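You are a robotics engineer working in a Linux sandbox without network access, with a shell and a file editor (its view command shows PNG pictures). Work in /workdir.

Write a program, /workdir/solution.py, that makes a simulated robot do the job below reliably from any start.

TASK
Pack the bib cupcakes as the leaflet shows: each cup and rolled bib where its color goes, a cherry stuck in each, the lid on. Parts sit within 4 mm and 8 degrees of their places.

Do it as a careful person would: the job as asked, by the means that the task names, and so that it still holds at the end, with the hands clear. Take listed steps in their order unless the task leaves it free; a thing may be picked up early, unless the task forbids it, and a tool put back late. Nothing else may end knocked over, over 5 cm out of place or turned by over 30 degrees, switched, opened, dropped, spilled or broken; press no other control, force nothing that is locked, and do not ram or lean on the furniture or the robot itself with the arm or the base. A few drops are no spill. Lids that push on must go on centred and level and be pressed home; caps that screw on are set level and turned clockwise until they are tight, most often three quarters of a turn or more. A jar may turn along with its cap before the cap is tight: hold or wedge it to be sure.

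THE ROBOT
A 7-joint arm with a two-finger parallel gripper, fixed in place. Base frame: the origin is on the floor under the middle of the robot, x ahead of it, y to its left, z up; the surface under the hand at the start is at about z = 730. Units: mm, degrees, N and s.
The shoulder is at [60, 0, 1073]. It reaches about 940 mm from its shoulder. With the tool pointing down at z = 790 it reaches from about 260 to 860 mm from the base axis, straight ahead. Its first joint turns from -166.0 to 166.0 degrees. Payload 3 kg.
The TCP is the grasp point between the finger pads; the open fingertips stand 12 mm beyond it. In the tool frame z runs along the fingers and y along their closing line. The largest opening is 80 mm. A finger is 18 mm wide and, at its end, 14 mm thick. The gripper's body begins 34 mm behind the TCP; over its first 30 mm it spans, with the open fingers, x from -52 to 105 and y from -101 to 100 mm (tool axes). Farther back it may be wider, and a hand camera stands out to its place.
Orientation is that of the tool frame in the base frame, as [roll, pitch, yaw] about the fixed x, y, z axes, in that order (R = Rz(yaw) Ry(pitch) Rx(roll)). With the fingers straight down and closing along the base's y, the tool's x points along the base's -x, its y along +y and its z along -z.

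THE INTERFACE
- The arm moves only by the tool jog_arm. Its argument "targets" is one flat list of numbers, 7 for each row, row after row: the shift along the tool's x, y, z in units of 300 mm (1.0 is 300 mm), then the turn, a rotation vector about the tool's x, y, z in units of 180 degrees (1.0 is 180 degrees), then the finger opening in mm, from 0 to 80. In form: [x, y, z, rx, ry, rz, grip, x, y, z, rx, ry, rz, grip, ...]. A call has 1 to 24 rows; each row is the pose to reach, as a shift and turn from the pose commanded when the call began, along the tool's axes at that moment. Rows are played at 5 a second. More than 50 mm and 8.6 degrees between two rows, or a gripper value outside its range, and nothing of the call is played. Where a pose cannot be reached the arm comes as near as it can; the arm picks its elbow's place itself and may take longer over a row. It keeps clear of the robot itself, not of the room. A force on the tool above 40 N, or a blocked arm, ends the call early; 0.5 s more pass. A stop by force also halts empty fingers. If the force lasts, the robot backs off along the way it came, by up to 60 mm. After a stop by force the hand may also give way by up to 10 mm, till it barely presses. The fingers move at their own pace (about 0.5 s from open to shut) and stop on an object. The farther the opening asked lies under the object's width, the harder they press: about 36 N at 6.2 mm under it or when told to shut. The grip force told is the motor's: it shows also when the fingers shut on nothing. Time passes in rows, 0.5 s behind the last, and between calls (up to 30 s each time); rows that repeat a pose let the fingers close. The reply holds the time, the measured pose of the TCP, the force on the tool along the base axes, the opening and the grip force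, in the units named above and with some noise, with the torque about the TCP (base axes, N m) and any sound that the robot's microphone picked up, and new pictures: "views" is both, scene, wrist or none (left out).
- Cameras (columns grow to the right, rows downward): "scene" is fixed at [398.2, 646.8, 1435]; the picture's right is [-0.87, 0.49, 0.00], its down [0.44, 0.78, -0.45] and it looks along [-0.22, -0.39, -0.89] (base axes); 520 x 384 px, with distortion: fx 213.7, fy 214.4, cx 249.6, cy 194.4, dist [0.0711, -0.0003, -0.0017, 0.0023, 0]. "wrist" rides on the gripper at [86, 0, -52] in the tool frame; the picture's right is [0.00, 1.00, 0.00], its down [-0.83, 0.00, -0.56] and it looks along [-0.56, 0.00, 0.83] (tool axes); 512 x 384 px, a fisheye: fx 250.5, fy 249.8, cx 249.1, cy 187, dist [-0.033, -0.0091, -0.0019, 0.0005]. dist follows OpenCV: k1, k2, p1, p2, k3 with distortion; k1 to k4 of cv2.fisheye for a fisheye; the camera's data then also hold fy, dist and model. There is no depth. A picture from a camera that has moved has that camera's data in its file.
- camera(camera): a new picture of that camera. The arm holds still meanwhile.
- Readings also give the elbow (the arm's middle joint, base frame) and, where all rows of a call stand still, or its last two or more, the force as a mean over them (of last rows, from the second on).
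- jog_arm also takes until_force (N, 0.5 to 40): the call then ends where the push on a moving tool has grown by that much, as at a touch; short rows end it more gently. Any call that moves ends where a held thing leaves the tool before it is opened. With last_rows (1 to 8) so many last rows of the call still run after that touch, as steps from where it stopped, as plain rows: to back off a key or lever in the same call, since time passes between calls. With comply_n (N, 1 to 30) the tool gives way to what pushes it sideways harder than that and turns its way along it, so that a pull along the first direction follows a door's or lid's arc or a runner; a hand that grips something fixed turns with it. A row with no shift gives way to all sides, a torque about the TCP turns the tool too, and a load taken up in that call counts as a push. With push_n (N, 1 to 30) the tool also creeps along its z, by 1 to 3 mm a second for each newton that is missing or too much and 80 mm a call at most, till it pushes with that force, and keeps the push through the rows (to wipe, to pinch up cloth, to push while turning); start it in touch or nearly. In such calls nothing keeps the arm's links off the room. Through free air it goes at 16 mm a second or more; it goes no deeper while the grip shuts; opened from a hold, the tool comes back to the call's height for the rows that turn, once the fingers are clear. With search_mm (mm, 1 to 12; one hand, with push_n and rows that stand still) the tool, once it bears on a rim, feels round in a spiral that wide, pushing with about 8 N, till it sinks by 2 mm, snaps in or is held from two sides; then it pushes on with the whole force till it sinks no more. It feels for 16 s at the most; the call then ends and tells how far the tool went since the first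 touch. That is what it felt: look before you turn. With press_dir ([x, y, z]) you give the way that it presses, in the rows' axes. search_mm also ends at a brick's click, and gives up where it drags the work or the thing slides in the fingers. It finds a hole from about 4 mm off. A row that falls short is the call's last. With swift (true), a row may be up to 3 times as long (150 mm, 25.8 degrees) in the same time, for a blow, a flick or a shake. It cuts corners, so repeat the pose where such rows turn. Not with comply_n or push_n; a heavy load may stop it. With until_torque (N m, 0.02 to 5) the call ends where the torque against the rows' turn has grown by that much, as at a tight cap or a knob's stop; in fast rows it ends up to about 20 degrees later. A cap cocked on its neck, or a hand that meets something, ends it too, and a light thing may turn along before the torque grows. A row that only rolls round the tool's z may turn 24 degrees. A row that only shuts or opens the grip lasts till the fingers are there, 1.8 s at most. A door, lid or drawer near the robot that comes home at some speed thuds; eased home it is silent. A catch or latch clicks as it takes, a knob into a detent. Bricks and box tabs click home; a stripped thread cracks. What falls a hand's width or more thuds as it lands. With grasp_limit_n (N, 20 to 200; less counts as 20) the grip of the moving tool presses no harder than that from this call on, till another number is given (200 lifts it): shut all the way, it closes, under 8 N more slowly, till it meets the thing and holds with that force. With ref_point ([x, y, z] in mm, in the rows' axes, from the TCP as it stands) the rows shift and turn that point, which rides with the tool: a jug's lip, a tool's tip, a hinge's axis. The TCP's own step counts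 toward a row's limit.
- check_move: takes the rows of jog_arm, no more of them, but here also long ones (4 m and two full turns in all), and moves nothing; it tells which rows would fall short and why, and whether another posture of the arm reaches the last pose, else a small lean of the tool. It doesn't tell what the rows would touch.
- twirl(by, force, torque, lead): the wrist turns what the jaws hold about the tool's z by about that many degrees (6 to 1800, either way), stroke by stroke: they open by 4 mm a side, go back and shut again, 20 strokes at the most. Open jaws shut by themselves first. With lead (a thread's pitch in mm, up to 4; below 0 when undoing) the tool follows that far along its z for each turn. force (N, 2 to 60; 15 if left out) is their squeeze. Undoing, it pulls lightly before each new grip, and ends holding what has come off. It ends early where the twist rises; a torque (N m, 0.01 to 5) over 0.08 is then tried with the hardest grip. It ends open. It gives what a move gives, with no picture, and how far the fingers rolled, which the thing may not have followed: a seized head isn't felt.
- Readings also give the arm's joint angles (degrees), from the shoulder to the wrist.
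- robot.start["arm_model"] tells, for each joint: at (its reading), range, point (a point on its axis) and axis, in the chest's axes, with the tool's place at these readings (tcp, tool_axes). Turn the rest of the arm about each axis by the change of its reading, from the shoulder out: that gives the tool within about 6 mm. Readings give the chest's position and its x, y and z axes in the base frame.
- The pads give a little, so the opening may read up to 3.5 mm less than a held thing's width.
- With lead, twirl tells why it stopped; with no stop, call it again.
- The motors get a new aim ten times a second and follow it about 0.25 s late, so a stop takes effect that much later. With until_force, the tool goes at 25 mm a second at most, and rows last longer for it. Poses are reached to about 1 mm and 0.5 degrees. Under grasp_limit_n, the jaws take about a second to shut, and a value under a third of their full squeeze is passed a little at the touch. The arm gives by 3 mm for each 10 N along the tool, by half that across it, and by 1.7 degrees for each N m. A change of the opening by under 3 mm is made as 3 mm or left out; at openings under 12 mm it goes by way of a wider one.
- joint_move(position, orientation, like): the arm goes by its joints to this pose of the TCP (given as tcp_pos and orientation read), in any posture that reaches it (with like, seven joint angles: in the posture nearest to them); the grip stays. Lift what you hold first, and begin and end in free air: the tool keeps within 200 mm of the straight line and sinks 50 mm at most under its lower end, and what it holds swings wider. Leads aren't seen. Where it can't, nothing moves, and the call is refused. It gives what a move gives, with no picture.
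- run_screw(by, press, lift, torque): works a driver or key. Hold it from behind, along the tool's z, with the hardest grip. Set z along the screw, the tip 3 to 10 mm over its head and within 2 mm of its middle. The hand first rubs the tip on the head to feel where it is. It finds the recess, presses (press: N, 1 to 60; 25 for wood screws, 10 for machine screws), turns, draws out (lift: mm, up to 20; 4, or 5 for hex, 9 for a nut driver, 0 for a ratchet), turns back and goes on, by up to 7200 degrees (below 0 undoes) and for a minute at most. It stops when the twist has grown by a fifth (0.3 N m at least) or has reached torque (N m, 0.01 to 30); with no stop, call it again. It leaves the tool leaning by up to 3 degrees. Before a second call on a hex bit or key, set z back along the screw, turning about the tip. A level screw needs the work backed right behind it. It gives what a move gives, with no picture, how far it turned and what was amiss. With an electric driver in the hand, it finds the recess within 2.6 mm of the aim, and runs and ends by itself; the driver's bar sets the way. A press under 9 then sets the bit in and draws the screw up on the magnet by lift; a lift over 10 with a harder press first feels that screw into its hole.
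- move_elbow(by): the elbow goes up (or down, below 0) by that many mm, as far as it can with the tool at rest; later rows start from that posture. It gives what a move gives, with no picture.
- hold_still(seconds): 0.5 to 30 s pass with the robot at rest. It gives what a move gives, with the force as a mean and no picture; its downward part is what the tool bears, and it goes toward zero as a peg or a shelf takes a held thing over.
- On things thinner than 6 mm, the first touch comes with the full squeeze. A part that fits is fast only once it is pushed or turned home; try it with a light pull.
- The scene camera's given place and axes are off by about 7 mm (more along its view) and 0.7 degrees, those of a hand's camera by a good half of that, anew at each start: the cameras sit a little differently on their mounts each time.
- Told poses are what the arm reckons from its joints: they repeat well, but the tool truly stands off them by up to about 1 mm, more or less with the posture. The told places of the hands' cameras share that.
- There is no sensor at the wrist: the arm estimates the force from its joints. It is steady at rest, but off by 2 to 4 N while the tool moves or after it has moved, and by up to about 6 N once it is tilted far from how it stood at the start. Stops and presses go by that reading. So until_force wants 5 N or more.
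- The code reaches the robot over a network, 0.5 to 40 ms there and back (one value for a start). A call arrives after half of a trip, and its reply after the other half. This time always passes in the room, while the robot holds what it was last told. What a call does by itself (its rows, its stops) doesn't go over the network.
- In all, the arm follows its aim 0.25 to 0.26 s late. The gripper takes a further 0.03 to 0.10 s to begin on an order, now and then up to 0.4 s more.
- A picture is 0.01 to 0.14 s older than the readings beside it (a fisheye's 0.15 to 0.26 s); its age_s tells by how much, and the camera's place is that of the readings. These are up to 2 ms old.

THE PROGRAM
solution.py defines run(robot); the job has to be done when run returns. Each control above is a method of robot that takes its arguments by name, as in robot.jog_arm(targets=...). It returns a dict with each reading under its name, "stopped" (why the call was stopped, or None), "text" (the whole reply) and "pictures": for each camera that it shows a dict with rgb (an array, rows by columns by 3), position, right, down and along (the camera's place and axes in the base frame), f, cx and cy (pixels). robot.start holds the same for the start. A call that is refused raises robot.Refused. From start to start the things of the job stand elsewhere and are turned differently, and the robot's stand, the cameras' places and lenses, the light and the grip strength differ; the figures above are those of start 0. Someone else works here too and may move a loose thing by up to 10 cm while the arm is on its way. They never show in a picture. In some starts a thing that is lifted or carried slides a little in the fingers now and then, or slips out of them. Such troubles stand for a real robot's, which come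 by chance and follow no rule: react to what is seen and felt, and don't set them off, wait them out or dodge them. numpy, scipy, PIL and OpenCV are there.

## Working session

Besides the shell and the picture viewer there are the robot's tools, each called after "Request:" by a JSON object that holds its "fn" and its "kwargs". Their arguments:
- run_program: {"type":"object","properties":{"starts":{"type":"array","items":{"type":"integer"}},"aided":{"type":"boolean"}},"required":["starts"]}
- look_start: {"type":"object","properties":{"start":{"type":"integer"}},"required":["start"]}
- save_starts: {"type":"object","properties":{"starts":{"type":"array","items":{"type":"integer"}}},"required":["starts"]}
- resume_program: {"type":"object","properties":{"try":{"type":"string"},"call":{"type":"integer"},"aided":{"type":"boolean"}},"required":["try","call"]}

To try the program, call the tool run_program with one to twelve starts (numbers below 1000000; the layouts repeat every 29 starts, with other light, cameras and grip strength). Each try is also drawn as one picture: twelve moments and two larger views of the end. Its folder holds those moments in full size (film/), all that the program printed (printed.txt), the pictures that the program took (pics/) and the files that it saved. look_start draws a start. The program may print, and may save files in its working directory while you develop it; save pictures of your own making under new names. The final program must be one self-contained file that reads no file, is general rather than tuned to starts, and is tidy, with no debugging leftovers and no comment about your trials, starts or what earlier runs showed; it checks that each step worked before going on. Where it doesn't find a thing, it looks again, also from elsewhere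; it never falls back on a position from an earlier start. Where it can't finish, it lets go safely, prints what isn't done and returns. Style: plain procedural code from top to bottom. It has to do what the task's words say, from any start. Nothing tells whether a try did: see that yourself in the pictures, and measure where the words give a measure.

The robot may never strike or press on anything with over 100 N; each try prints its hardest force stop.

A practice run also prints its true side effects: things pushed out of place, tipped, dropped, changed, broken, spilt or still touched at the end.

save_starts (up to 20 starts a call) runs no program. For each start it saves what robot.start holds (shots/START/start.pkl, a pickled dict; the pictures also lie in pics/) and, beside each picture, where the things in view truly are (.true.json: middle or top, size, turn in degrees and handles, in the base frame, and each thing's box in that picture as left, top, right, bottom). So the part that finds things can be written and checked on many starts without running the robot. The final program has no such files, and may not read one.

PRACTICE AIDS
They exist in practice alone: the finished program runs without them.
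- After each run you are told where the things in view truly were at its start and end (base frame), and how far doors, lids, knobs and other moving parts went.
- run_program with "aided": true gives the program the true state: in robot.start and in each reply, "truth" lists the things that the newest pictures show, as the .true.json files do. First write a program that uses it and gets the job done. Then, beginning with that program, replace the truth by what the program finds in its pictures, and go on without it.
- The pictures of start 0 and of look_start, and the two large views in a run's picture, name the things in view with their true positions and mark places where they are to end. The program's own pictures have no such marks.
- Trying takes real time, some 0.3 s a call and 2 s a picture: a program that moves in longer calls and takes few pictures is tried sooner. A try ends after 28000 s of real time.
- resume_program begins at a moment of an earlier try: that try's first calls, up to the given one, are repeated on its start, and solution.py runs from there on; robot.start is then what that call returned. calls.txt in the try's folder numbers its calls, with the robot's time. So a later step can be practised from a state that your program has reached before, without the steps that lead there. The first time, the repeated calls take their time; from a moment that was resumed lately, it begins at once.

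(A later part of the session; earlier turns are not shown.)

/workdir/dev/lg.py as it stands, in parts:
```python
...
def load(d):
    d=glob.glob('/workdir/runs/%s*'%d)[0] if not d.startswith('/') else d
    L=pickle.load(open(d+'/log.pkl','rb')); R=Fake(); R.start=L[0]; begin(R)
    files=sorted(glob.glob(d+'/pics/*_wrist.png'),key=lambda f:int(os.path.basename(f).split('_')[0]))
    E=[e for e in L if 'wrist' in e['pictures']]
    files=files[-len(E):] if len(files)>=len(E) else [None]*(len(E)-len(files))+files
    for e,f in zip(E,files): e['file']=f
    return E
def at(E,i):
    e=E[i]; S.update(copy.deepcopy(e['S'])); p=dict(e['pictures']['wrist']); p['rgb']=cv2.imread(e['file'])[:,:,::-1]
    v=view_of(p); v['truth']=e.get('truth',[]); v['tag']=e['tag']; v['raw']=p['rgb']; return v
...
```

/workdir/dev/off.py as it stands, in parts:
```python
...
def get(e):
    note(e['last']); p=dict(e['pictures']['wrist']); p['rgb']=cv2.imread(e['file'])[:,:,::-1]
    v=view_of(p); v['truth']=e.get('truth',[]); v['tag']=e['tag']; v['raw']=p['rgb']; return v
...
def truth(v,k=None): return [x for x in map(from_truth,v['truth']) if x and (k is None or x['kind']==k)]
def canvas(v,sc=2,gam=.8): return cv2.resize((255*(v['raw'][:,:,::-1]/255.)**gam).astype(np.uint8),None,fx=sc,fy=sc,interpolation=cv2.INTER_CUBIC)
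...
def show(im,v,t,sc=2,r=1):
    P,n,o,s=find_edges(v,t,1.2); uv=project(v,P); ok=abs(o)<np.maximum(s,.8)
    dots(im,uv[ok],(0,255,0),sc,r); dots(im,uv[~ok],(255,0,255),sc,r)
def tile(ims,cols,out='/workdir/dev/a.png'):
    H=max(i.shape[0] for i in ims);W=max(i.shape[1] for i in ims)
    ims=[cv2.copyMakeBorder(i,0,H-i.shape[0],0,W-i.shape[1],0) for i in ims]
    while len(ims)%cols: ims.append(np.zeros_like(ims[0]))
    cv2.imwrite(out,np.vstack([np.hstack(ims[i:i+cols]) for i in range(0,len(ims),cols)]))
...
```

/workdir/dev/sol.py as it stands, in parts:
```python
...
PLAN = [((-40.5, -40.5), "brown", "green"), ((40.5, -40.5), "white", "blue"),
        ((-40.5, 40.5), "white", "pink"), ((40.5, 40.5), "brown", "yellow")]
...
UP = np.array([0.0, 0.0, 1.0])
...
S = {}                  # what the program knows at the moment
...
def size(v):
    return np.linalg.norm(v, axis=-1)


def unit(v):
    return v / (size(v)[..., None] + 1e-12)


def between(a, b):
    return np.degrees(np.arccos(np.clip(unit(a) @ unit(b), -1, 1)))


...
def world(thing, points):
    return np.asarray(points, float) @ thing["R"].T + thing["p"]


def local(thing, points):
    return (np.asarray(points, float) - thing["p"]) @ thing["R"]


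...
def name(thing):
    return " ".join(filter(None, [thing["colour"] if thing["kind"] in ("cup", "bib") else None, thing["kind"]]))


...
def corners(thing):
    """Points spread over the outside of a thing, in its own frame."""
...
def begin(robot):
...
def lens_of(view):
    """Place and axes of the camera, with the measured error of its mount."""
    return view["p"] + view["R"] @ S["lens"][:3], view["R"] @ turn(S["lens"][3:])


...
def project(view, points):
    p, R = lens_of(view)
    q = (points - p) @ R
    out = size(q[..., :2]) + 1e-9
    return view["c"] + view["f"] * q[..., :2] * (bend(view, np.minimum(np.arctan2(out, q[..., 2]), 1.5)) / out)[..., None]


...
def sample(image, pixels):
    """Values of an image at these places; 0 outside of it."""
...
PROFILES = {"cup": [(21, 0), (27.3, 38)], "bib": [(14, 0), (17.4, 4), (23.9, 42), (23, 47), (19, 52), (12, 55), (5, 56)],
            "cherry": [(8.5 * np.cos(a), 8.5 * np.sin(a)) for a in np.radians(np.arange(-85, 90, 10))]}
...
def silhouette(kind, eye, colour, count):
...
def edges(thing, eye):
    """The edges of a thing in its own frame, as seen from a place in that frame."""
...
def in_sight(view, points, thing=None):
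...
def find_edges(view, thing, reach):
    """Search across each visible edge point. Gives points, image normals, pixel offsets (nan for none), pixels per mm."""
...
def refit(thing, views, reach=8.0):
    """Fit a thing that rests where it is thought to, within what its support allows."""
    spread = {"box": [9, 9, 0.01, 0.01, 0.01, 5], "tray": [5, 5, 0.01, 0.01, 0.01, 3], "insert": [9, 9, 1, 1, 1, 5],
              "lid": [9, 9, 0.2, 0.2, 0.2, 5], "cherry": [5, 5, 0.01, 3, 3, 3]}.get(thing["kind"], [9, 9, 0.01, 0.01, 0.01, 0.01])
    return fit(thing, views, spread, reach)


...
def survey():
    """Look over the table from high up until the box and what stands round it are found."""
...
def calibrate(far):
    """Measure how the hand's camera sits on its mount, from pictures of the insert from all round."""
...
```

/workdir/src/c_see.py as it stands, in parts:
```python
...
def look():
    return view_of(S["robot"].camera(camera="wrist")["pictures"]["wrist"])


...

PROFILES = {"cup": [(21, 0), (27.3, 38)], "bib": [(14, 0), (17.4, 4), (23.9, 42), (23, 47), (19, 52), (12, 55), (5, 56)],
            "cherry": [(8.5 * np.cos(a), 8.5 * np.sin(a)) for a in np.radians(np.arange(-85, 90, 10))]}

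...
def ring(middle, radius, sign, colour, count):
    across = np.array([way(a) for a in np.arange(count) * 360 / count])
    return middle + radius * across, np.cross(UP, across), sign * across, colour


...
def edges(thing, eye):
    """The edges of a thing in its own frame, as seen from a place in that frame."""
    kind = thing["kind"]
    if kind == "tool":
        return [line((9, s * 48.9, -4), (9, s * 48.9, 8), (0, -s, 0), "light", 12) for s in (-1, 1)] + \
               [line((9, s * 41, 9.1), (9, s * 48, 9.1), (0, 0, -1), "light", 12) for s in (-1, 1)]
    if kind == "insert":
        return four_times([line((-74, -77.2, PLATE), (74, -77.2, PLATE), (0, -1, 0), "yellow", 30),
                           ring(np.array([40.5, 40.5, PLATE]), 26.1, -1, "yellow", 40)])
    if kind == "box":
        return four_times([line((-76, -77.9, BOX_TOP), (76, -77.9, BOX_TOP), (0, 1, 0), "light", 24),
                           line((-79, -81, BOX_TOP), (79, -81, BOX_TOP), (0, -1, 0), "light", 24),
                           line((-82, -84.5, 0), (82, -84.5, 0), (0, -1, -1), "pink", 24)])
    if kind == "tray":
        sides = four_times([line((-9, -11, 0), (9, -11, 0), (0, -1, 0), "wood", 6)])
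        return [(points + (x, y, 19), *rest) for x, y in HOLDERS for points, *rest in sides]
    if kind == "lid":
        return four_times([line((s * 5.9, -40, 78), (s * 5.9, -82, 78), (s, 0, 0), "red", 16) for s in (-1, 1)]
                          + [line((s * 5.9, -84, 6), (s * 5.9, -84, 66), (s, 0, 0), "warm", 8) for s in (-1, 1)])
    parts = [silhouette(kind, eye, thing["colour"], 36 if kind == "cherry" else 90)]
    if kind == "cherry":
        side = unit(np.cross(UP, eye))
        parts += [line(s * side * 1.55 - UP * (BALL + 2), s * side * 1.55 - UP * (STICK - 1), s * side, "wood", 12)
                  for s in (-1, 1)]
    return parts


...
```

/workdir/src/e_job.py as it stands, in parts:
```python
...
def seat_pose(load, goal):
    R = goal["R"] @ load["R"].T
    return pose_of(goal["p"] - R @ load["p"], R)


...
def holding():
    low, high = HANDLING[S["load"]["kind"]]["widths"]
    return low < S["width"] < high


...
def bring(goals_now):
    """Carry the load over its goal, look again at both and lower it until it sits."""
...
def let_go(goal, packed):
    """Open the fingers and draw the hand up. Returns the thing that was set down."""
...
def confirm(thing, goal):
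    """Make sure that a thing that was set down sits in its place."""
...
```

```bash
cd /workdir; cat src/e_job.py; cat dev/hook.py dev/mk.sh
```

```text
# ---------------------------------------------------------------- taking and setting down

# For each kind: openings to take it with, grip force, widths that show it is held, opening that lets it go,
# and how far over its seat it is looked at.
HANDLING = {
    "insert": {"openings": [34], "force": 30, "widths": (0.8, 4.5), "release": 20, "hover": 42},
    "cup": {"openings": [20, 15], "force": 24, "widths": (1.2, 7), "release": 13, "hover": 42},
    "bib": {"openings": [68, 58], "force": 20, "widths": (40, 50), "release": 55, "hover": 44},
    "cherry": {"openings": [34, 26], "force": 20, "widths": (13, 19), "release": 28, "hover": 38},
    "lid": {"openings": [40], "force": 200, "widths": (14, 20), "release": 34, "hover": 66},
}
BACK = 62.0             # how far before a grip the hand stops to look
LIFT = 85.0


def grips(thing, tilts):
    """Poses in which the hand can take a thing, each with a cost."""
    kind = thing["kind"]
    if kind in ("insert", "lid"):
        height, step = (PLATE + 15, 180) if kind == "insert" else (99.8, 90)
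        return [(abs(tilt) / 10, pose_of(world(thing, UP * height), thing["R"] @ axes([0, 0, 0, heading, tilt, 0])))
                for tilt in tilts for heading in range(0, 360, step)]
    if kind == "cup":
        return [(abs(tilt) / 10, pose_of(world(thing, UP * 37.5 + side * 26 * way(heading + 90)),
                                         thing["R"] @ rz(heading) @ turn([-9.5 * side, 0, 0]) @ turn([0, -tilt, 0]) @ FLIP))
                for tilt in tilts for heading in range(0, 360, 15) for side in (-1, 1)]
    if lean(thing) < 45:
        height = {"bib": 47.5, "cherry": 2}[kind]
        return [(abs(tilt) / 10, aimed(world(thing, UP * height), heading, tilt)) for tilt in tilts for heading in range(0, 360, 15)]
    options = []
    for tilt in tilts:
        tips = 12.3 * np.cos(np.radians(tilt)) + 9 * abs(np.sin(np.radians(tilt)))
        for angle in (0, -12, 12, -24, 24) if tilt else (0, -20, 20, -40, 40, 180, 160, 200, 140, 220):
            pose = aimed(thing["p"] + UP * (tips + 1.6 - BALL), bearing(thing["R"][:, 2]) + angle, tilt)
            options.append((abs(tilt - tilts[0]) / 8 + abs(wrap(angle, 180)) / 12, pose))
    return options


def in_hand(thing, pose):
    """A thing in the frame of the tool; a round one is turned about its axis to face as the tool does."""
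    load = inside(tool_at(pose), thing)
    if load["kind"] in ROUND:
        load["R"] = align(-UP, load["R"][:, 2]) @ FLIP
    return load


def seat_pose(load, goal):
    R = goal["R"] @ load["R"].T
    return pose_of(goal["p"] - R @ load["p"], R)


def tightness(room):
    return 0.3 * max(0, 10 - room)


def plan_drop(load, goals, start, joints, ease):
    """The number of the best of the goals that the arm can bring its load to; None if there is none."""
    how, options = HANDLING[load["kind"]], []
    for number, goal in enumerate(goals):
        seat = seat_pose(load, goal)
        room = clearance([seat], how["release"])
        if room > 0:
            options.append((tightness(room) * 3 + abs(seat[3] - start[3]) / 200, number, seat))
    for _, number, seat in sorted(options, key=lambda option: option[0]):
        hover = shifted(seat, UP * how["hover"])
        if within_reach([hover, seat], ease) and route(start, joints, hover, how["widths"][1], load, ease, [seat]):
            return number
    return None


def before(grip):
    return shifted(grip, -BACK * axes(grip)[:, 2])


def plan_grip(thing, tilts, goals, eases=EASE):
    """The best grip and opening from which the thing can be brought to one of the goals; None if there is none."""
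    options = []
    for cost, grip in grips(thing, tilts):
        for number, opening in enumerate(HANDLING[thing["kind"]]["openings"]):
            room = clearance(steps(before(grip), [grip], 21), opening, skip=thing)
            if room > 1.5:
                options.append((cost + number + tightness(room) + abs(grip[3] - S["pose"][3]) / 100, grip, opening))
            if room > 7:
                break
    for ease in eases:
        for _, grip, opening in sorted(options, key=lambda option: option[0]):
            lifted = shifted(grip, UP * LIFT)
            if within_reach([before(grip), grip, lifted], ease):
                found = route(S["pose"], S["joints"], before(grip), opening, None, ease, [grip, lifted])
                forget(thing)
                works = found and (not goals or plan_drop(in_hand(thing, grip), goals, lifted, found[1], ease) is not None)
                S["things"].append(thing)
                if works:
                    return grip, opening
    return None


def check_near(thing, view):
    """Measure a thing again from close by, and make sure that its neighbours are where they were."""
    if thing["kind"] == "cherry":
        thing["p"] = search(dict(thing, R=np.eye(3)), [view], 12)[0]["p"]
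    share = refit(thing, [view], 8)
    if share < 0.4 or (thing["kind"] in ROUND and (showing(thing, [view]) or 0) < 0.5):
        raise Trouble("the %s is not where it was" % name(thing))
    for other in S["things"]:
        if other["kind"] in ("cup", "bib") and not other.get("packed") and size(other["p"] - thing["p"]) < 170:
            seen = showing(other, [view])
            if seen is not None and seen < 0.25:
                raise Trouble("the %s has moved" % name(other))


def take(thing, tilts, goals):
    """Go to a thing, look at it once more, grip it and lift it."""
    how, looked = HANDLING[thing["kind"]], None
    for _ in range(5):
        found = plan_grip(thing, tilts, goals)
        if found is None:
            raise Trouble("no way to take the %s" % name(thing))
        grip, S["opening"] = found
        if looked is not None and size(before(grip)[:3] - looked[:3]) < 7 and abs(grip - looked)[3:].max() < 7:
            break
        if not travel([before(grip)], [grip]):
            raise Trouble("no way to the %s" % name(thing))
        looked = S["pose"]
        check_near(thing, look())
    else:
        raise Trouble("the %s does not stay in its place" % name(thing))
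    move([before(grip)])
    if play([shifted(grip, -12 * axes(grip)[:, 2])], 20, until_force=7) or play([grip], 2, until_force=6):
        if size(S["pose"][:3] - grip[:3]) > 2.5:
            play([before(grip)])
            raise Trouble("the hand met something on its way to the %s" % name(thing))
    set_grip(0, grasp_limit_n=how["force"])
    if not how["widths"][0] < S["width"] < how["widths"][1]:
        set_grip(found[1])
        play([before(grip)])
        raise Trouble("the grip on the %s failed" % name(thing))
    forget(thing)
    S["load"] = in_hand(thing, S["pose"])
    centred = [0, 1] if thing["kind"] == "cup" else [1]
    S["load"]["p"][centred] = in_hand(thing, grip)["p"][centred]
    play([shifted(S["pose"], UP * 16)], 4)
    move([shifted(grip, UP * LIFT)])


def holding():
    low, high = HANDLING[S["load"]["kind"]]["widths"]
    return low < S["width"] < high


def measure_load():
    """Look how the load sits in the hand. Returns the picture, for what it shows beside the load."""
    view, load = look(), S["load"]
    held = outside(view["tool"], load)
    spread = {"cherry": [2, 0.5, 2, 4, 2, 4], "insert": [3, 0.5, 3, 1, 4, 1], "lid": [2, 0.5, 2, 1, 3, 1],
              "cup": [1, 0.5, 2, 1, 3, 0.5], "bib": [2, 0.3, 2, 0.5, 3, 0.01]}
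    share = fit(held, [view], spread[load["kind"]], 4, view["tool"])
    if share > 0.35:
        S["load"] = in_hand(held, S["pose"])
    if load["kind"] != "lid":
        cover(view, world(held, corners(held)))
    return view


def bring(goals_now):
    """Carry the load over its goal, look again at both and lower it until it sits."""
    kind, number = S["load"]["kind"], None
    how = HANDLING[kind]
    for attempt in range(6):
        if not holding():
            raise Trouble("the %s has slipped out of the hand" % name(S["load"]))
        for ease in EASE:
            number = plan_drop(S["load"], goals_now(), S["pose"], S["joints"], ease) if number is None else number
        if number is None:
            raise Trouble("no way to set the %s down" % name(S["load"]))
        seat = seat_pose(S["load"], goals_now()[number])
        if not travel([shifted(seat, UP * how["hover"])], [seat]):
            raise Trouble("no way to carry the %s" % name(S["load"]))
        view = measure_load()
        if not track_box([view], 5) and kind != "insert":
            find_box()
            number = None
            continue
        if kind == "cup":
            fit(S["insert"], [view], [2, 2, 0.01, 0.01, 0.01, 1], 3)
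        goal, old = goals_now()[number], seat
        seat = seat_pose(S["load"], goal)
        if size(seat[:3] - old[:3]) > 5:
            continue
        move([shifted(seat, UP * how["hover"])])
        play([shifted(seat, -UP * (3 if kind in ("insert", "lid") else 0.5))], max(2, how["hover"] / 21), until_force=6)
        if S["pose"][2] < seat[2] + 2.5 and holding():
            return goal
        move([shifted(seat, UP * how["hover"])])
    raise Trouble("the %s does not go into its place" % name(S["load"]))


def let_go(goal, packed):
    """Open the fingers and draw the hand up. Returns the thing that was set down."""
    load, S["load"] = S["load"], None
    set_grip(HANDLING[load["kind"]]["release"])
    play([shifted(S["pose"], UP * 16)], 4)
    move([shifted(S["pose"], UP * 35)])
    S["things"].append(dict(load, p=goal["p"], R=goal["R"], packed=packed))
    return S["things"][-1]


def inspect():
    """A picture of the box from above, which is measured again in it."""
    S["opening"] = 80.0
    box = S["box"]
    nearest = np.clip(S["pose"][3] - bearing(box["p"]), -30, 110)
    views = visit(overlook(box["p"] + UP * 60, 95, 0, [nearest, 45, 0]))
    if not track_box(views):
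        find_box()
        views = visit(overlook(box["p"] + UP * 60, 95, 0))
    return views


def confirm(thing, goal):
    """Make sure that a thing that was set down sits in its place."""
    goal = inside(S["box"], goal)
    views = inspect()
    share = refit(thing, views, 4)
    off = size(local(S["box"], thing["p"]) - goal["p"])
    if share < 0.3 or off > 3.8:
        raise Trouble("the %s is not in its place" % name(thing))


# ---------------------------------------------------------------- the steps of the leaflet

def turned(frame, p, step):
    """The places of a thing at a point of a frame, turned in steps about the upright."""
    return [make("goal", world(frame, p), rz(yaw(frame) + angle)) for angle in range(0, 360, step)]


def pack_insert():
    def goals():
        return turned(S["box"], UP * BOX_FLOOR, 180)
    inspect()
    take(S["insert"], [0, -10, -20, 10], goals())
    goal = bring(goals)
    S["insert"] = let_go(goal, True)
    confirm(S["insert"], goal)


def hole(place):
    """The middle of the insert's hole at a place in the box, on the floor of the box."""
    holes = world(S["insert"], grid([-40.5, 40.5], [-40.5, 40.5], [0]))
    return np.r_[local(S["box"], holes[size(holes - world(S["box"], [*place, 0])).argmin()])[:2], BOX_FLOOR]


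def pack_round(kind, colour, place):
    def goals():
        return turned(S["box"], hole(place) + UP * (3 if kind == "bib" else 0), 15)
    thing = min(read_tray(kind, colour), key=lambda thing: abs(size(thing["p"][:2]) - 620))
    take(thing, [0, -8, -16, 8, 16], goals())
    goal = bring(goals)
    confirm(let_go(goal, True), goal)


def measure_stick(cherry):
    """Find which way the stick of a lying cherry points, from both of its sides."""
    planes = []
    for angles in (90, 60, 120), (-90, -60, -120), (0,), (180,):
        headings = [bearing(cherry["R"][:, 2]) + angle - bearing(cherry["p"]) for angle in angles]
        for view in visit(overlook(cherry["p"], 70, 0, headings)) if len(planes) < 2 else []:
            cherry["p"] = search(dict(cherry, R=np.eye(3)), [view], 12)[0]["p"]
            refit(cherry, [view], 3)
            if aim_stick(cherry, [view], LYING) < 0.2 or refit(cherry, [view], 2) < 0.5:
                raise Trouble("the cherry is not where it was")
            planes.append(unit(np.cross(lens_of(view)[0] - cherry["p"], cherry["R"][:, 2])))
    if len(planes) == 2 and size(np.cross(*planes)) > 0.3:
        axis = unit(np.cross(*planes))
        cherry["R"] = align(UP, axis * np.sign(axis @ cherry["R"][:, 2]))


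def lay_out(cherry):
    """Lay a cherry on a free part of the tray, with its stick towards the robot."""
    take(cherry, [0, -12, -24], None)
    load, pose = S["load"], S["pose"]
    spots = [p for p in world(S["tray"], grid(range(-60, 61, 20), range(-120, 61, 20), [5 + BALL]))
             if min(distance(thing, p) for thing in S["things"]) > 50]
    spots.sort(key=lambda p: abs(size(p[:2]) - 620) + abs(local(S["tray"], p)[0]))
    for spot, angle in itertools.product(spots[:4], (20, 45, -5, 70)):
        R = rz(bearing(spot) + angle - bearing(outside(tool_at(pose), load)["R"][:, 2])) @ axes(pose)
        seat = pose_of(spot - R @ load["p"], R)
        if travel([shifted(seat, UP * 40)], [seat]):
            play([seat], 2, until_force=6)
            let_go(outside(tool_at(seat), load), False)
            return
    raise Trouble("no place to lay the cherry down")


def pack_cherry(place):
    bib = min((t for t in S["things"] if t["kind"] == "bib" and t.get("packed")),
              key=lambda t: size(t["p"] - world(S["box"], [*place, 0])))

    def goals():
        return turned(S["box"], local(S["box"], bib["p"]) + UP * 66.7, 15)
    cherry = min(read_tray("cherry", "red"), key=lambda thing: lean(thing) > 45)
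    tilts = [0, -15, 15, -30]
    if lean(cherry) > 45:
        tilts = [-39, -45, -33, -51]
        measure_stick(cherry)
        if plan_grip(cherry, tilts, goals(), EASE[:2]) is None:
            lay_out(cherry)
            cherry = S["things"][-1]
            measure_stick(cherry)
    take(cherry, tilts, goals())
    goal = bring(goals)
    confirm(let_go(goal, True), goal)


def pack_lid():
    def goals():
        return turned(S["box"], UP * BOX_SHOULDER, 90)
    take(S["lid"], [0, 8, 14, 20, 25, 30, -10], goals())
    goal = bring(goals)
    play([shifted(S["pose"], -UP * 4)], 1, until_force=6)
    S["lid"] = let_go(goal, True)
    confirm(S["lid"], goal)


def run(robot):
    begin(robot)
    try:
        calibrate(survey())
        find_front()
        pack_insert()
        for place, cup, _ in PLAN:
            pack_round("cup", cup, place)
        for place, _, bib in PLAN:
            pack_round("bib", bib, place)
        for place, _, _ in PLAN:
            pack_cherry(place)
        pack_lid()
        print("The box is packed.")
    except Trouble as trouble:
        print("Not done:", trouble)


# ---------------- dev: recording and tracing
import pickle, time, copy, traceback
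np.set_printoptions(suppress=True, precision=1, linewidth=170)
KIND={'cupcake box':'box','card insert':'insert','clear lid':'lid','baking cup':'cup','rolled bib':'bib','felt cherry pick':'cherry','bib tray':'tray'}
class Rec:
    def __init__(s, robot):
        s.r = robot; s.start = robot.start; s.Refused = robot.Refused; s.log = []; s.n = 0; s.pic = 0; s.stack = []
        s.truth = robot.start.get('truth', []); s.add('start', {}, robot.start); s.out = open('trace.txt', 'w')
    def add(s, call, kw, rep):
        e = {k: v for k, v in rep.items() if k not in ('pictures', 'text')}
        e['n'] = s.n; e['call'] = call; e['tag'] = '/'.join(s.stack); e['kw'] = {k: v for k, v in kw.items() if k != 'targets'}
        e['row'] = kw.get('targets', [])[-7:]
        e['text'] = [l for l in rep['text'].split('\n') if l.split(':')[0] not in rep]
        e['pictures'] = {c: {k: v for k, v in p.items() if k != 'rgb'} for c, p in (rep.get('pictures') or {}).items()}
        if e['pictures'] and 'truth' in rep: s.truth = rep['truth']
        if e['pictures'] and s.n: s.pic += 1
        if s.n: e['S'] = copy.deepcopy({k: v for k, v in S.items() if k not in ('robot', 'arm')})
        s.log.append(e)
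        if rep.get('stopped'): say('STOP', rep['stopped'][:70], np.array(rep['tcp_pos']), 'F', np.array(rep['wrist_force']), 'w', rep['gripper_width'])
        for k in rep:
            if 'sound' in k: say('SOUND', rep[k])
    def __getattr__(s, call):
        def f(**kw):
            rep = getattr(s.r, call)(**kw); s.n += 1; s.add(call, kw, rep); return rep
        return f
def say(*a):
    R = S['robot']; print('c%d p%d %s:' % (R.n, R.pic, '/'.join(R.stack[-2:])), *a, file=R.out, flush=True)
def versus(t):
    mid = world(t, UP * {'box':18,'insert':24,'lid':48,'cup':19,'bib':28,'tray':9,'cherry':-12.7}.get(t['kind'], 0))
    T = [x for x in S['robot'].truth if KIND.get(x['name']) == t['kind']]
    if not T: return 'at %s lean %.0f' % (t['p'], lean(t))
    x = min(T, key=lambda x: size(mid - x['centre'])); out = 'err %s' % (mid - x['centre'])
    if t['kind'] in ('box', 'insert', 'lid', 'tray'): out += ' yaw %.1f' % wrap(yaw(t) - x['yaw'], 90)
    if t['kind'] == 'cherry' and x['tilt'] > 45: out += ' dir %.0f' % wrap(bearing(-t['R'][:, 2]) - x['yaw'] - 90)
    return out + ' lean %.1f/%d' % (lean(t), x['tilt'])
def trace(fname):
    f = globals()[fname]
    def g(*a, **k):
        R = S['robot']; R.stack.append(fname); t0 = time.process_time()
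        try: r = f(*a, **k)
        except Trouble as e:
            if not getattr(e, 'said', 0): say('TROUBLE', e); e.said = 1
            raise
        finally: R.stack.pop()
        if fname == 'take': say('took', name(S['load']), 'pose', S['pose'].round(), 'w', S['width'], 'j', S['joints'].round())
        if fname == 'bring': say('seated', 'pose', S['pose'], 'dz %.1f' % (S['pose'][2] - seat_pose(S['load'], r)[2]), 'F', S['force'], 'j', S['joints'].round())
        if fname == 'measure_load': say('load', S['load']['p'], S['load']['R'][:, 2].round(2).tolist(), 'w', S['width'])
        if fname == 'measure_stick': say('stick', versus(a[0]))
        if fname == 'calibrate': say('lens', S['lens'].round(2).tolist(), [(t['kind'], round(float(t.get('score', 0)), 2)) for t in S['things']])
        if fname == 'plan_grip' and (r is None or time.process_time() - t0 > 3): say('plan', r, '%.1fs' % (time.process_time() - t0))
        if fname == 'read_tray': say('tray', [(name(t), round(float(t.get('share', t.get('score', 0))), 2)) for t in S['things'] if t['kind'] in ROUND and 'score' in t and not t.get('packed')])
        return r
    globals()[fname] = g
for _n in '''survey calibrate find_front find_box inspect read_tray take check_near plan_grip bring measure_load let_go confirm measure_stick lay_out
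  pack_insert pack_round pack_cherry pack_lid'''.split():
    if _n in globals(): trace(_n)
_fit = fit
def fit(t, *a, **k):
    q = _fit(t, *a, **k)
    if 'read_tray' not in S['robot'].stack: say('fit', name(t), '%.2f' % q, versus(t))
    return q
_run = run
def run(robot):
    R = Rec(robot); S['robot'] = R
    try: _run(R)
    except Exception: say(traceback.format_exc()); raise
    finally: pickle.dump(R.log, open('log.pkl', 'wb'))
#!/bin/bash
# mk.sh [clean]: build solution.py from src (with the dev hook unless "clean")
cd /workdir; if [ "$1" = clean ]; then cat src/*.py > solution.py; else cat src/*.py dev/hook.py > solution.py; fi; python -m pyflakes solution.py 2>/dev/null | head; python -c "import ast;ast.parse(open('/workdir/solution.py').read())"; wc -l solution.py
```

```bash
cd /workdir; cat dev/lg.py dev/crop.py dev/off.py; sed -n 1,60p dev/x2.py; grep -n "bib" runs/021_start64/trace.txt | head -40
```

```text
# load a traced run: E=load(dir); v=at(E,picture number) restores S as it was and gives the view
from off import *
import copy
def load(d):
    d=glob.glob('/workdir/runs/%s*'%d)[0] if not d.startswith('/') else d
    L=pickle.load(open(d+'/log.pkl','rb')); R=Fake(); R.start=L[0]; begin(R)
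    files=sorted(glob.glob(d+'/pics/*_wrist.png'),key=lambda f:int(os.path.basename(f).split('_')[0]))
    E=[e for e in L if 'wrist' in e['pictures']]
    files=files[-len(E):] if len(files)>=len(E) else [None]*(len(E)-len(files))+files
    for e,f in zip(E,files): e['file']=f
    return E
def at(E,i):
    e=E[i]; S.update(copy.deepcopy(e['S'])); p=dict(e['pictures']['wrist']); p['rgb']=cv2.imread(e['file'])[:,:,::-1]
    v=view_of(p); v['truth']=e.get('truth',[]); v['tag']=e['tag']; v['raw']=p['rgb']; return v
if __name__=='__main__':
    # lg.py run cols scale overlay pics...
    E=load(sys.argv[1]); sc=float(sys.argv[3]); ims=[]
    for i in map(int,sys.argv[5:]):
        v=at(E,i); im=canvas(v,sc)
        if int(sys.argv[4]) and 'white' in S:
            for t in S['things']+([outside(v['tool'],S['load'])] if S['load'] else []):
                if t['kind']!='leaflet' and size(t['p']-v['p'])<330: show(im,v,t,sc,int(sc>1.5))
        im=im[::-1,::-1].copy(); cv2.putText(im,'%d %s'%(i,v['tag'].split('/')[-1]),(3,14),0,.5,(0,255,255),1); ims.append(im)
    tile(ims,int(sys.argv[2]))
# crop.py run cols scale half pic[:kind]... : crops round the load (or the nearest thing of a kind) with its edges after a fit
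from lg import *
E=load(sys.argv[1]); sc=int(sys.argv[3]); h=int(sys.argv[4]); ims=[]
for a in sys.argv[5:]:
    i,_,k=a.partition(':'); v=at(E,int(i))
    if k: t=min([t for t in S['things'] if t['kind']==k],key=lambda t:size(t['p']-S['pose'][:3])); refit(t,[v],4)
    else: t=outside(v['tool'],S['load'])
    im=canvas(v,sc,.7); show(im,v,t,sc,1); c=project(v,world(t,corners(t)).mean(0)).astype(int)
    im=cv2.copyMakeBorder(im,h*sc,h*sc,h*sc,h*sc,0)[c[1]*sc:(c[1]+2*h)*sc,c[0]*sc:(c[0]+2*h)*sc][::-1,::-1].copy()
    cv2.putText(im,a,(3,14),0,.5,(0,255,255),1); ims.append(im)
tile(ims,int(sys.argv[2]))
# offline helpers: load recorded runs as views
import sys,os,glob,pickle,json,time,numpy as np,cv2
np.set_printoptions(suppress=True,precision=1,linewidth=170)
src=''.join(open(f).read() for f in sorted(glob.glob('/workdir/src/*.py'))); open('/workdir/dev/sol.py','w').write(src)
sys.path.insert(0,'/workdir/dev')
import sol; from sol import *
KIND={'cupcake box':'box','card insert':'insert','clear lid':'lid','baking cup':'cup','rolled bib':'bib','felt cherry pick':'cherry','bib tray':'tray','bib cupcake leaflet':'leaflet'}
class Fake: pass
def open_run(d):
    L=pickle.load(open(d+'/log.pkl','rb')); R=Fake(); R.start=L[0]; begin(R)
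    files=sorted(glob.glob(d+'/pics/*_wrist.png'),key=lambda f:int(os.path.basename(f).split('_')[0])); E=[]; last=None
    for e in L:
        if 'orientation' in e: last=e
        if 'wrist' in e['pictures']: e['last']=last; e['file']=files[len(E)] if len(E)<len(files) else None; E.append(e)
    return E
def get(e):
    note(e['last']); p=dict(e['pictures']['wrist']); p['rgb']=cv2.imread(e['file'])[:,:,::-1]
    v=view_of(p); v['truth']=e.get('truth',[]); v['tag']=e['tag']; v['raw']=p['rgb']; return v
def from_truth(t):
    k=KIND.get(t['name']); c=np.array(t['centre'],float); R=rz(t['yaw'])
    if k=='cherry':
        if t['tilt']<20: return make(k,c+UP*12.6,colour='red')
        R=R@turn([t['tilt'],0,0]); return make(k,np.r_[(c+R[:,2]*12.7)[:2],743.7],R,'red')
    if k: return make(k,c-UP*{'box':18,'insert':24,'lid':48,'cup':19,'bib':28,'tray':9,'leaflet':0}[k],R)
def truth(v,k=None): return [x for x in map(from_truth,v['truth']) if x and (k is None or x['kind']==k)]
def canvas(v,sc=2,gam=.8): return cv2.resize((255*(v['raw'][:,:,::-1]/255.)**gam).astype(np.uint8),None,fx=sc,fy=sc,interpolation=cv2.INTER_CUBIC)
def dots(im,uv,col,sc=2,r=0):
    for u in uv:
        x,y=np.round((u+.5)*sc-.5).astype(int); cv2.circle(im,(int(x),int(y)),r,col,-1)
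def show(im,v,t,sc=2,r=1):
    P,n,o,s=find_edges(v,t,1.2); uv=project(v,P); ok=abs(o)<np.maximum(s,.8)
    dots(im,uv[ok],(0,255,0),sc,r); dots(im,uv[~ok],(255,0,255),sc,r)
def tile(ims,cols,out='/workdir/dev/a.png'):
    H=max(i.shape[0] for i in ims);W=max(i.shape[1] for i in ims)
    ims=[cv2.copyMakeBorder(i,0,H-i.shape[0],0,W-i.shape[1],0) for i in ims]
    while len(ims)%cols: ims.append(np.zeros_like(ims[0]))
    cv2.imwrite(out,np.vstack([np.hstack(ims[i:i+cols]) for i in range(0,len(ims),cols)]))
RUNS=sorted(glob.glob('/workdir/runs/01[12]_*'))
CAL=pickle.load(open('/workdir/dev/cal.pkl','rb')) if os.path.exists('/workdir/dev/cal.pkl') else {}
def prep(d,cal=True):
    E=open_run(d)
    if cal: S['lens']=CAL[d].copy(); S['calibrated']=True
    V=[get(e) for e in E]; balance([v for v in V if v['tag']=='survey']); return V
def coloured(v,things):
    for t in things:
        if t['kind'] in('cup','bib'):
            P=world(t,grid([-10,0,10],[-10,0,10],[38 if t['kind']=='cup' else 48])); cs=('white','brown') if t['kind']=='cup' else ('blue','green','yellow','pink')
            t['colour']=max(cs,key=lambda c:sum(sample(shade(w,c)*w['open'],project(w,P)).sum() for w in v))
    return things


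def run(robot):
    np.set_printoptions(suppress=True,precision=1)
    begin(robot)
    T=[t for t in robot.start['truth']]
    cups=[t for t in T if t['name']=='baking cup']
    travel([aimed(np.r_[np.mean([t['centre'] for t in cups],0)[:2]*.9,980],25)]); T=robot.camera(camera='wrist')['truth']
    S['things']=[make('cup' if 'cup' in t['name'] else 'bib',np.r_[t['centre'][:2],735]) for t in T if t['name'] in('baking cup','rolled bib')]
    S['things']+=[make('cherry',np.r_[t['centre'][:2],769.5]) for t in T if 'cherry' in t['name'] and t['tilt']<20]
    def g(w,n=3,**k):
        S['opening']=w; r=note(robot.jog_arm(targets=[0,0,0,0,0,0,w]*n,**k)); return r['gripper_width'],r['grasp_force']
    for i,c in enumerate(list(S['things'])):
        k=c['kind']; h={'cup':34,'bib':47.5,'cherry':2}[k]; op={'cup':18,'bib':68,'cherry':34}[k]
        P=[aimed(c['p']+UP*h+(way(a+90)*25.3*s),a,-10*(size(c['p'][:2])<520),-9.5*s) for a in bearing(c['p'])+np.arange(-30,91,15) for s in((1,-1) if k=='cup' else (0,))]
        q=max(P,key=lambda q:clearance([q],op,skip=c)); S['opening']=op
        travel([before(q)],[q]); print(k,c['p'],q[3:],play([q],until_force=7),end=' ')
        print(g(0,4,grasp_limit_n=200),g(0,6),S['force'],end=' ')
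        if k=='cup':
            play([shifted(q,UP*30)],5); t=[t for t in robot.camera(camera='wrist')['truth'] if t['name']=='baking cup']
            t=min(t,key=lambda t:size(t['centre']-c['p'])); print(t['centre'],t['tilt'],end=''); play([q],5)
        print(); g(op); play([before(q)])
17:c40 p14 pack_round: tray [('green bib', 0.93), ('blue bib', 0.76), ('pink bib', 0.78), ('yellow bib', 0.82), ('brown cup', 0.77), ('brown cup', 0.71), ('white cup', 0.62), ('white cup', 0.62)]
29:c59 p18 pack_round: tray [('green bib', 0.89), ('blue bib', 0.61), ('pink bib', 0.83), ('yellow bib', 0.79), ('brown cup', 0.79), ('white cup', 0.72), ('white cup', 0.62)]
39:c78 p22 pack_round: tray [('green bib', 0.9), ('blue bib', 0.64), ('pink bib', 0.68), ('yellow bib', 0.76), ('brown cup', 0.77), ('white cup', 0.62)]
50:c97 p26 pack_round: tray [('green bib', 0.98), ('blue bib', 0.62), ('pink bib', 0.71), ('yellow bib', 0.74), ('brown cup', 0.64)]
61:c116 p30 pack_round: tray [('green bib', 0.84), ('blue bib', 0.68), ('pink bib', 0.64), ('yellow bib', 0.83)]
62:c118 p31 take/check_near: fit green bib 0.70 err [-0.1  0.1  0. ] lean 0.0/0
63:c124 p31 pack_round: took green bib pose [351. 253. 868.  30.  -8.  -0.] w 46.8 j [ 15.  -1.  26. 154.   3.  35.   8.]
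64:c126 p32 bring/measure_load: fit green bib 0.69 err [-2.4  0.5 -0.5] lean 0.9/0
69:c133 p33 pack_round/confirm: fit green bib 0.96 err [-1.5  0.8 -0. ] lean 0.0/0
70:c135 p34 pack_round: tray [('blue bib', 0.64), ('pink bib', 0.74), ('yellow bib', 0.72)]
71:c137 p35 take/check_near: fit blue bib 0.93 err [-1.1 -0.1  0. ] lean 0.0/0
72:c143 p35 pack_round: took blue bib pose [548. 220. 868.  30.   0.   0.] w 46.2 j [ 11.  17.  13. 131.  -7.  33.  -1.]
73:c145 p36 bring/measure_load: fit blue bib 0.35 err [-2.6 -0.2 -1.1] lean 0.2/0
78:c152 p37 pack_round/confirm: fit blue bib 0.84 err [-1.3 -0.5 -0. ] lean 0.0/0
79:c154 p38 pack_round: tray [('pink bib', 0.71), ('yellow bib', 0.73)]
80:c156 p39 take/check_near: fit pink bib 0.98 err [-1.4  0.1  0. ] lean 0.0/0
81:c162 p39 pack_round: took pink bib pose [556. 345. 868.  30.   0.   0.] w 45.0 j [ 25.  26.  10. 116.  -7.  39.  10.]
```

```bash
cd /workdir; python - <<'E'
import re
s=open('src/c_see.py').read()
s=s.replace('''PROFILES = {"cup": [(21, 0), (27.3, 38)], "bib": [(14, 0), (17.4, 4), (23.9, 42), (23, 47), (19, 52), (12, 55), (5, 56)],
''','''PROFILES = {"cup": [(20.8, 0), (26.8, 38)],
            "bib": [(17.6, 0.8), (23.5, 36), (23.3, 40.5), (22, 45), (18.8, 50.3), (12, 54), (5, 55.5)],
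''')
s=s.replace('''    if kind == "cherry":
        side = unit(np.cross(UP, eye))''','''    if kind == "bib" and between(eye - UP * 55.5, UP) < 55:
        parts.append(ring(UP * 55.5, 4.5, -1, "light", 16))
    if kind == "cherry":
        side = unit(np.cross(UP, eye))''')
open('src/c_see.py','w').write(s)
E
cd dev; python crop.py 021 3 4 60 31:bib 35:bib 39:bib 32 36 37:bib
```

```text
(no output)
```

View /workdir/dev/a.png

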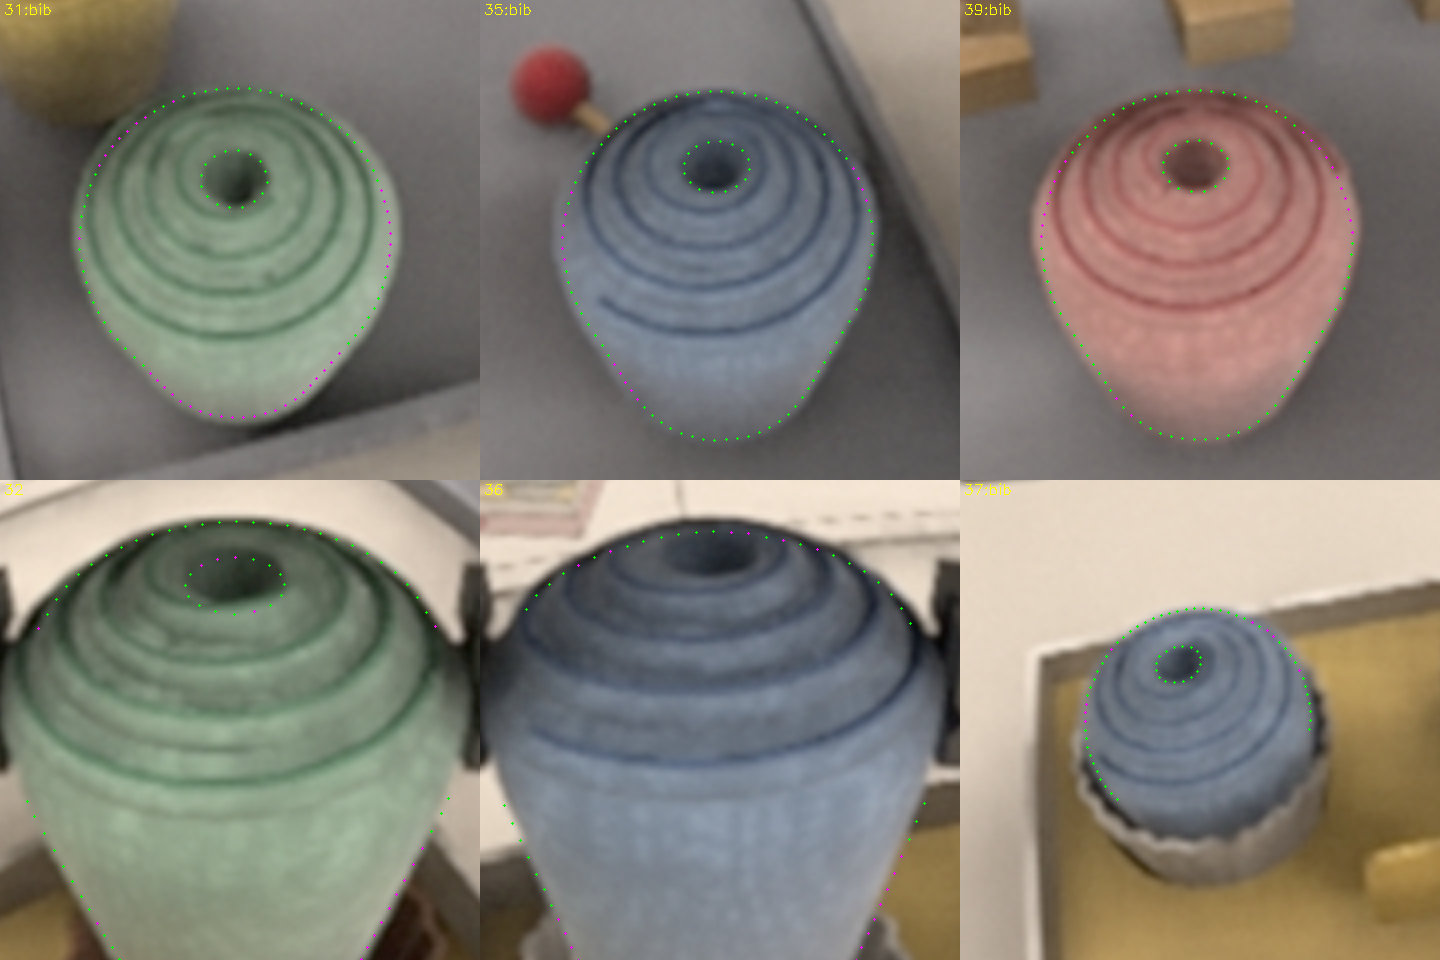

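```bash
cd /workdir/dev; cat > q8.py <<'E'
from lg import *
from scipy.optimize import minimize
E=load('021'); items=[]
for i in (14,15,18,19,22,23,26,27,30,31,34,35,38,39):
    v=at(E,i); lens=S['lens'].copy()
    bibs=[t for t in S['things'] if t['kind']=='bib' and not t.get('packed')]
    if not bibs: continue
    g=np.sqrt(sum(np.hypot(*np.gradient(cv2.GaussianBlur(v['rgb'][...,c],(0,0),.5)))**2 for c in range(3)))
    for t in bibs:
        if size(t['p']-v['p'])<200:
            q=refit(t,[v],4)
            P=world(t,edges(t,local(t,lens_of(v)[0]))[0][0])
            if in_sight(v,P,t).mean()>.9: items.append((v,dict(t),i))
print([(name(t),i,int(size(t['p']-v['p']))) for v,t,i in items])
# outermost strong colour change, per silhouette point
import sol
Z=[0.8,12,24,34,38,42,46,50,53,55.5]
r=np.interp(Z,[0.8,36,40.5,45,50.3,54,55.5],[17.6,23.5,23.3,22,18.8,12,5])
for it in range(8):
    sol.PROFILES['bib']=list(zip(r,Z)); acc=[[] for z in Z]
    for v,t,i in items:
        eye=lens_of(v)[0]
        for k in range(3):
            pts,al,ac,c=silhouette('bib',local(t,eye),t['colour'],120); P=world(t,pts); ac=ac@t['R'].T
            s=np.arange(-3,3.01,.1); W=project(v,P[:,None]+ac[:,None]*s[:,None])
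            rgb=sample(v['rgb'],W); out=rgb[:,-4:].mean(1,keepdims=True); inn=rgb[:,8:20].mean(1,keepdims=True)
            ch=size(np.roll(rgb,2,1)-np.roll(rgb,-2,1)); ch[:,:3]=0; ch[:,-3:]=0
            ch*= (size(rgb-out)<.8*size(inn-out)+2)
            o=s[ch.argmax(1)]; ok=(size(inn-out)[:,0]>25)&in_sight(v,P,t)
            hole=find_edges(v,t,1.2)
            A=ac[ok][:,:2]; w=1/(1+(o[ok]/.5)**2); d=np.linalg.solve(A.T*w@A+np.eye(2),A.T*w@o[ok]); t['p']=t['p']+np.r_[d,0]
        for p,oo in zip(pts[ok],o[ok]): acc[np.abs(np.array(Z)-p[2]).argmin()].append(oo)
    m=np.array([np.median(a) if len(a)>8 else 0 for a in acc]); r=r+.6*m
    print(r.round(1),m.round(2).tolist(),[len(a) for a in acc])
ims=[]
for v,t,i in items[:12]:
    sc=4;h=50;im=canvas(v,sc,.7); show(im,v,t,sc,1); c=project(v,world(t,corners(t)).mean(0)).astype(int)
    ims.append(cv2.copyMakeBorder(im,h*sc,h*sc,h*sc,h*sc,0)[c[1]*sc:(c[1]+2*h)*sc,c[0]*sc:(c[0]+2*h)*sc][::-1,::-1].copy())
    T=min(truth(v,'bib'),key=lambda x:size(x['p']-t['p'])); print(name(t),i,t['p']-T['p'])
tile(ims,4)
E
python q8.py
```

```text
[('pink bib', 23, 189), ('green bib', 31, 186), ('blue bib', 35, 184), ('pink bib', 39, 183)]
[17.8 19.8 21.7 23.2 23.7 23.8 21.9 19.3 13.8  5. ] [0.3, 0.5, 0.3, 0.1, 0.4, 1.5, 0.85, 0.5, 0.0, 0.0] [34, 13, 13, 26, 36, 30, 20, 43, 0, 0]
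[17.9 19.9 21.7 23.3 23.7 24.  22.  19.5 13.8  5. ] [0.2, 0.25, 0.1, 0.15, 0.0, 0.4, 0.2, 0.4, 0.0, 0.0] [33, 12, 14, 18, 22, 59, 20, 36, 0, 0]
[18.  20.  21.7 23.4 23.7 24.  22.1 19.6 13.8  5. ] [0.1, 0.1, 0.0, 0.1, 0.0, 0.0, 0.1, 0.2, 0.0, 0.0] [32, 14, 13, 24, 7, 71, 13, 37, 0, 0]
[18.  20.  21.7 23.4 23.7 24.1 22.  19.7 13.8  5. ] [0.0, 0.1, 0.0, 0.1, 0.0, 0.1, -0.1, 0.1, 0.0, 0.0] [32, 14, 13, 25, 7, 69, 13, 36, 0, 0]
[18.1 20.1 21.7 23.5 23.7 24.1 22.1 19.7 13.8  5. ] [0.15, 0.05, 0.0, 0.1, 0.0, 0.1, 0.1, 0.0, 0.0, 0.0] [32, 14, 13, 25, 7, 70, 9, 42, 0, 0]
[18.1 20.1 21.7 23.5 23.7 24.1 22.1 19.7 13.8  5. ] [0.1, 0.0, -0.1, 0.0, 0.0, 0.0, 0.0, 0.0, 0.0, 0.0] [32, 13, 13, 25, 7, 70, 9, 41, 0, 0]
[18.2 20.1 21.7 23.6 23.7 24.1 22.1 19.7 13.8  5. ] [0.1, 0.1, 0.0, 0.1, 0.0, 0.0, 0.0, -0.05, 0.0, 0.0] [31, 13, 13, 25, 7, 70, 8, 42, 0, 0]
[18.2 20.2 21.7 23.6 23.7 24.1 22.  19.7 13.8  5. ] [0.1, 0.1, 0.0, 0.0, 0.0, 0.0, -0.1, 0.0, 0.0, 0.0] [30, 13, 13, 25, 8, 70, 9, 40, 0, 0]
pink bib 23 [-0.5 -0.5  0. ]
green bib 31 [0.9 0.6 0. ]
blue bib 35 [0.2 0.7 0. ]
pink bib 39 [0.6 1.2 0. ]
```

View /workdir/dev/a.png

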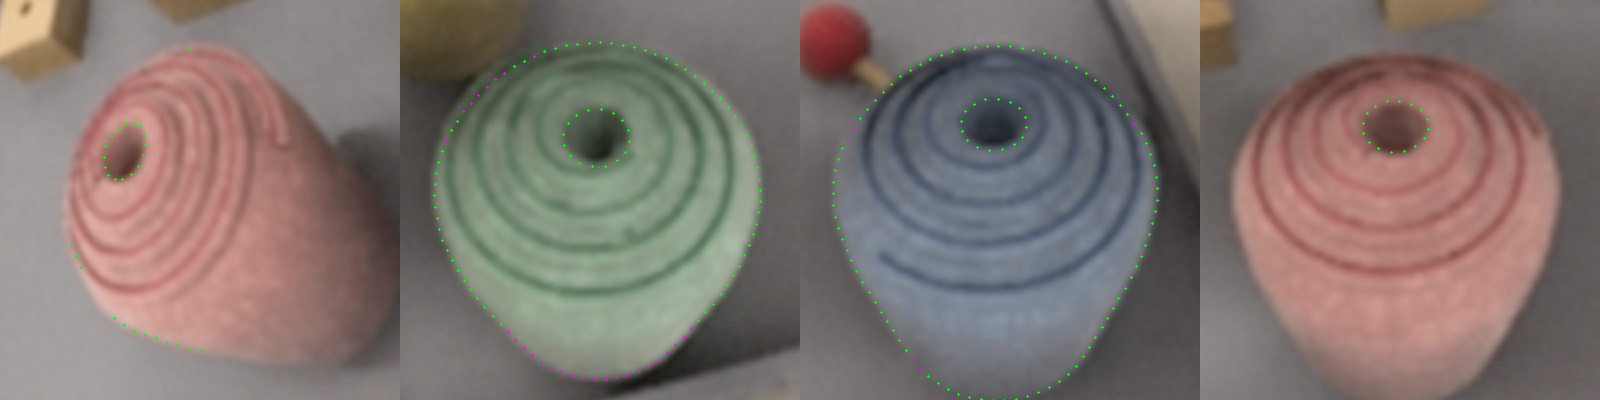

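```bash
cd /workdir; python - <<'E'
s=open('src/c_see.py').read()
s=s.replace('''            "bib": [(17.6, 0.8), (23.5, 36), (23.3, 40.5), (22, 45), (18.8, 50.3), (12, 54), (5, 55.5)],
''','''            "bib": [(18.2, 0.8), (24.1, 41.5), (19.7, 50), (13.5, 53.5), (5, 55.5)],
''')
open('src/c_see.py','w').write(s)
s=open('src/e_job.py').read()
s=s.replace('"bib": {"openings": [68, 58], "force": 20,','"bib": {"openings": [68, 58], "force": 30,')
s=s.replace('height = {"bib": 47.5, "cherry": 2}[kind]','height = {"bib": 45, "cherry": 2}[kind]')
s=s.replace('''        seat = seat_pose(S["load"], goal)
        if size(seat[:3] - old[:3]) > 5:''','''        seat = seat_pose(S["load"], goal)
        if size(seat[:3] - old[:3]) > 5:''')
s=s.replace('hole(place) + UP * (3 if kind == "bib" else 0), 15)','hole(place) + UP * (7 if kind == "bib" else 0), 15)')
s=s.replace('''    goal = bring(goals)
    confirm(let_go(goal, True), goal)


def measure_stick''','''    goal = bring(goals)
    goal["p"] -= UP * (4 if kind == "bib" else 0)
    confirm(let_go(goal, True), goal)


def measure_stick''')
i=s.index('def run(robot):')
s=s[:i]+'''def prepare():
    calibrate(survey())


def run(robot):
    begin(robot)
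    todo = [(prepare,), (find_front,), (pack_insert,)] + [(pack_round, "cup", cup, place) for place, cup, _ in PLAN] \\
        + [(pack_round, "bib", bib, place) for place, _, bib in PLAN] + [(pack_cherry, place) for place, _, _ in PLAN] + [(pack_lid,)]
    for step, *details in todo:
        for attempt in range(3):
            try:
                step(*details)
                break
            except Trouble as trouble:
                print("Trouble:", trouble)
                if S["load"] is not None:
                    if holding():
                        return
                    S["load"] = None
                    look()
                    S["robot"].camera(camera="scene")
                    break
                if "not in its place" in str(trouble):
                    break
    print("The end.")
'''
open('src/e_job.py','w').write(s)
E
dev/mk.sh
```

```text
1400 solution.py
```

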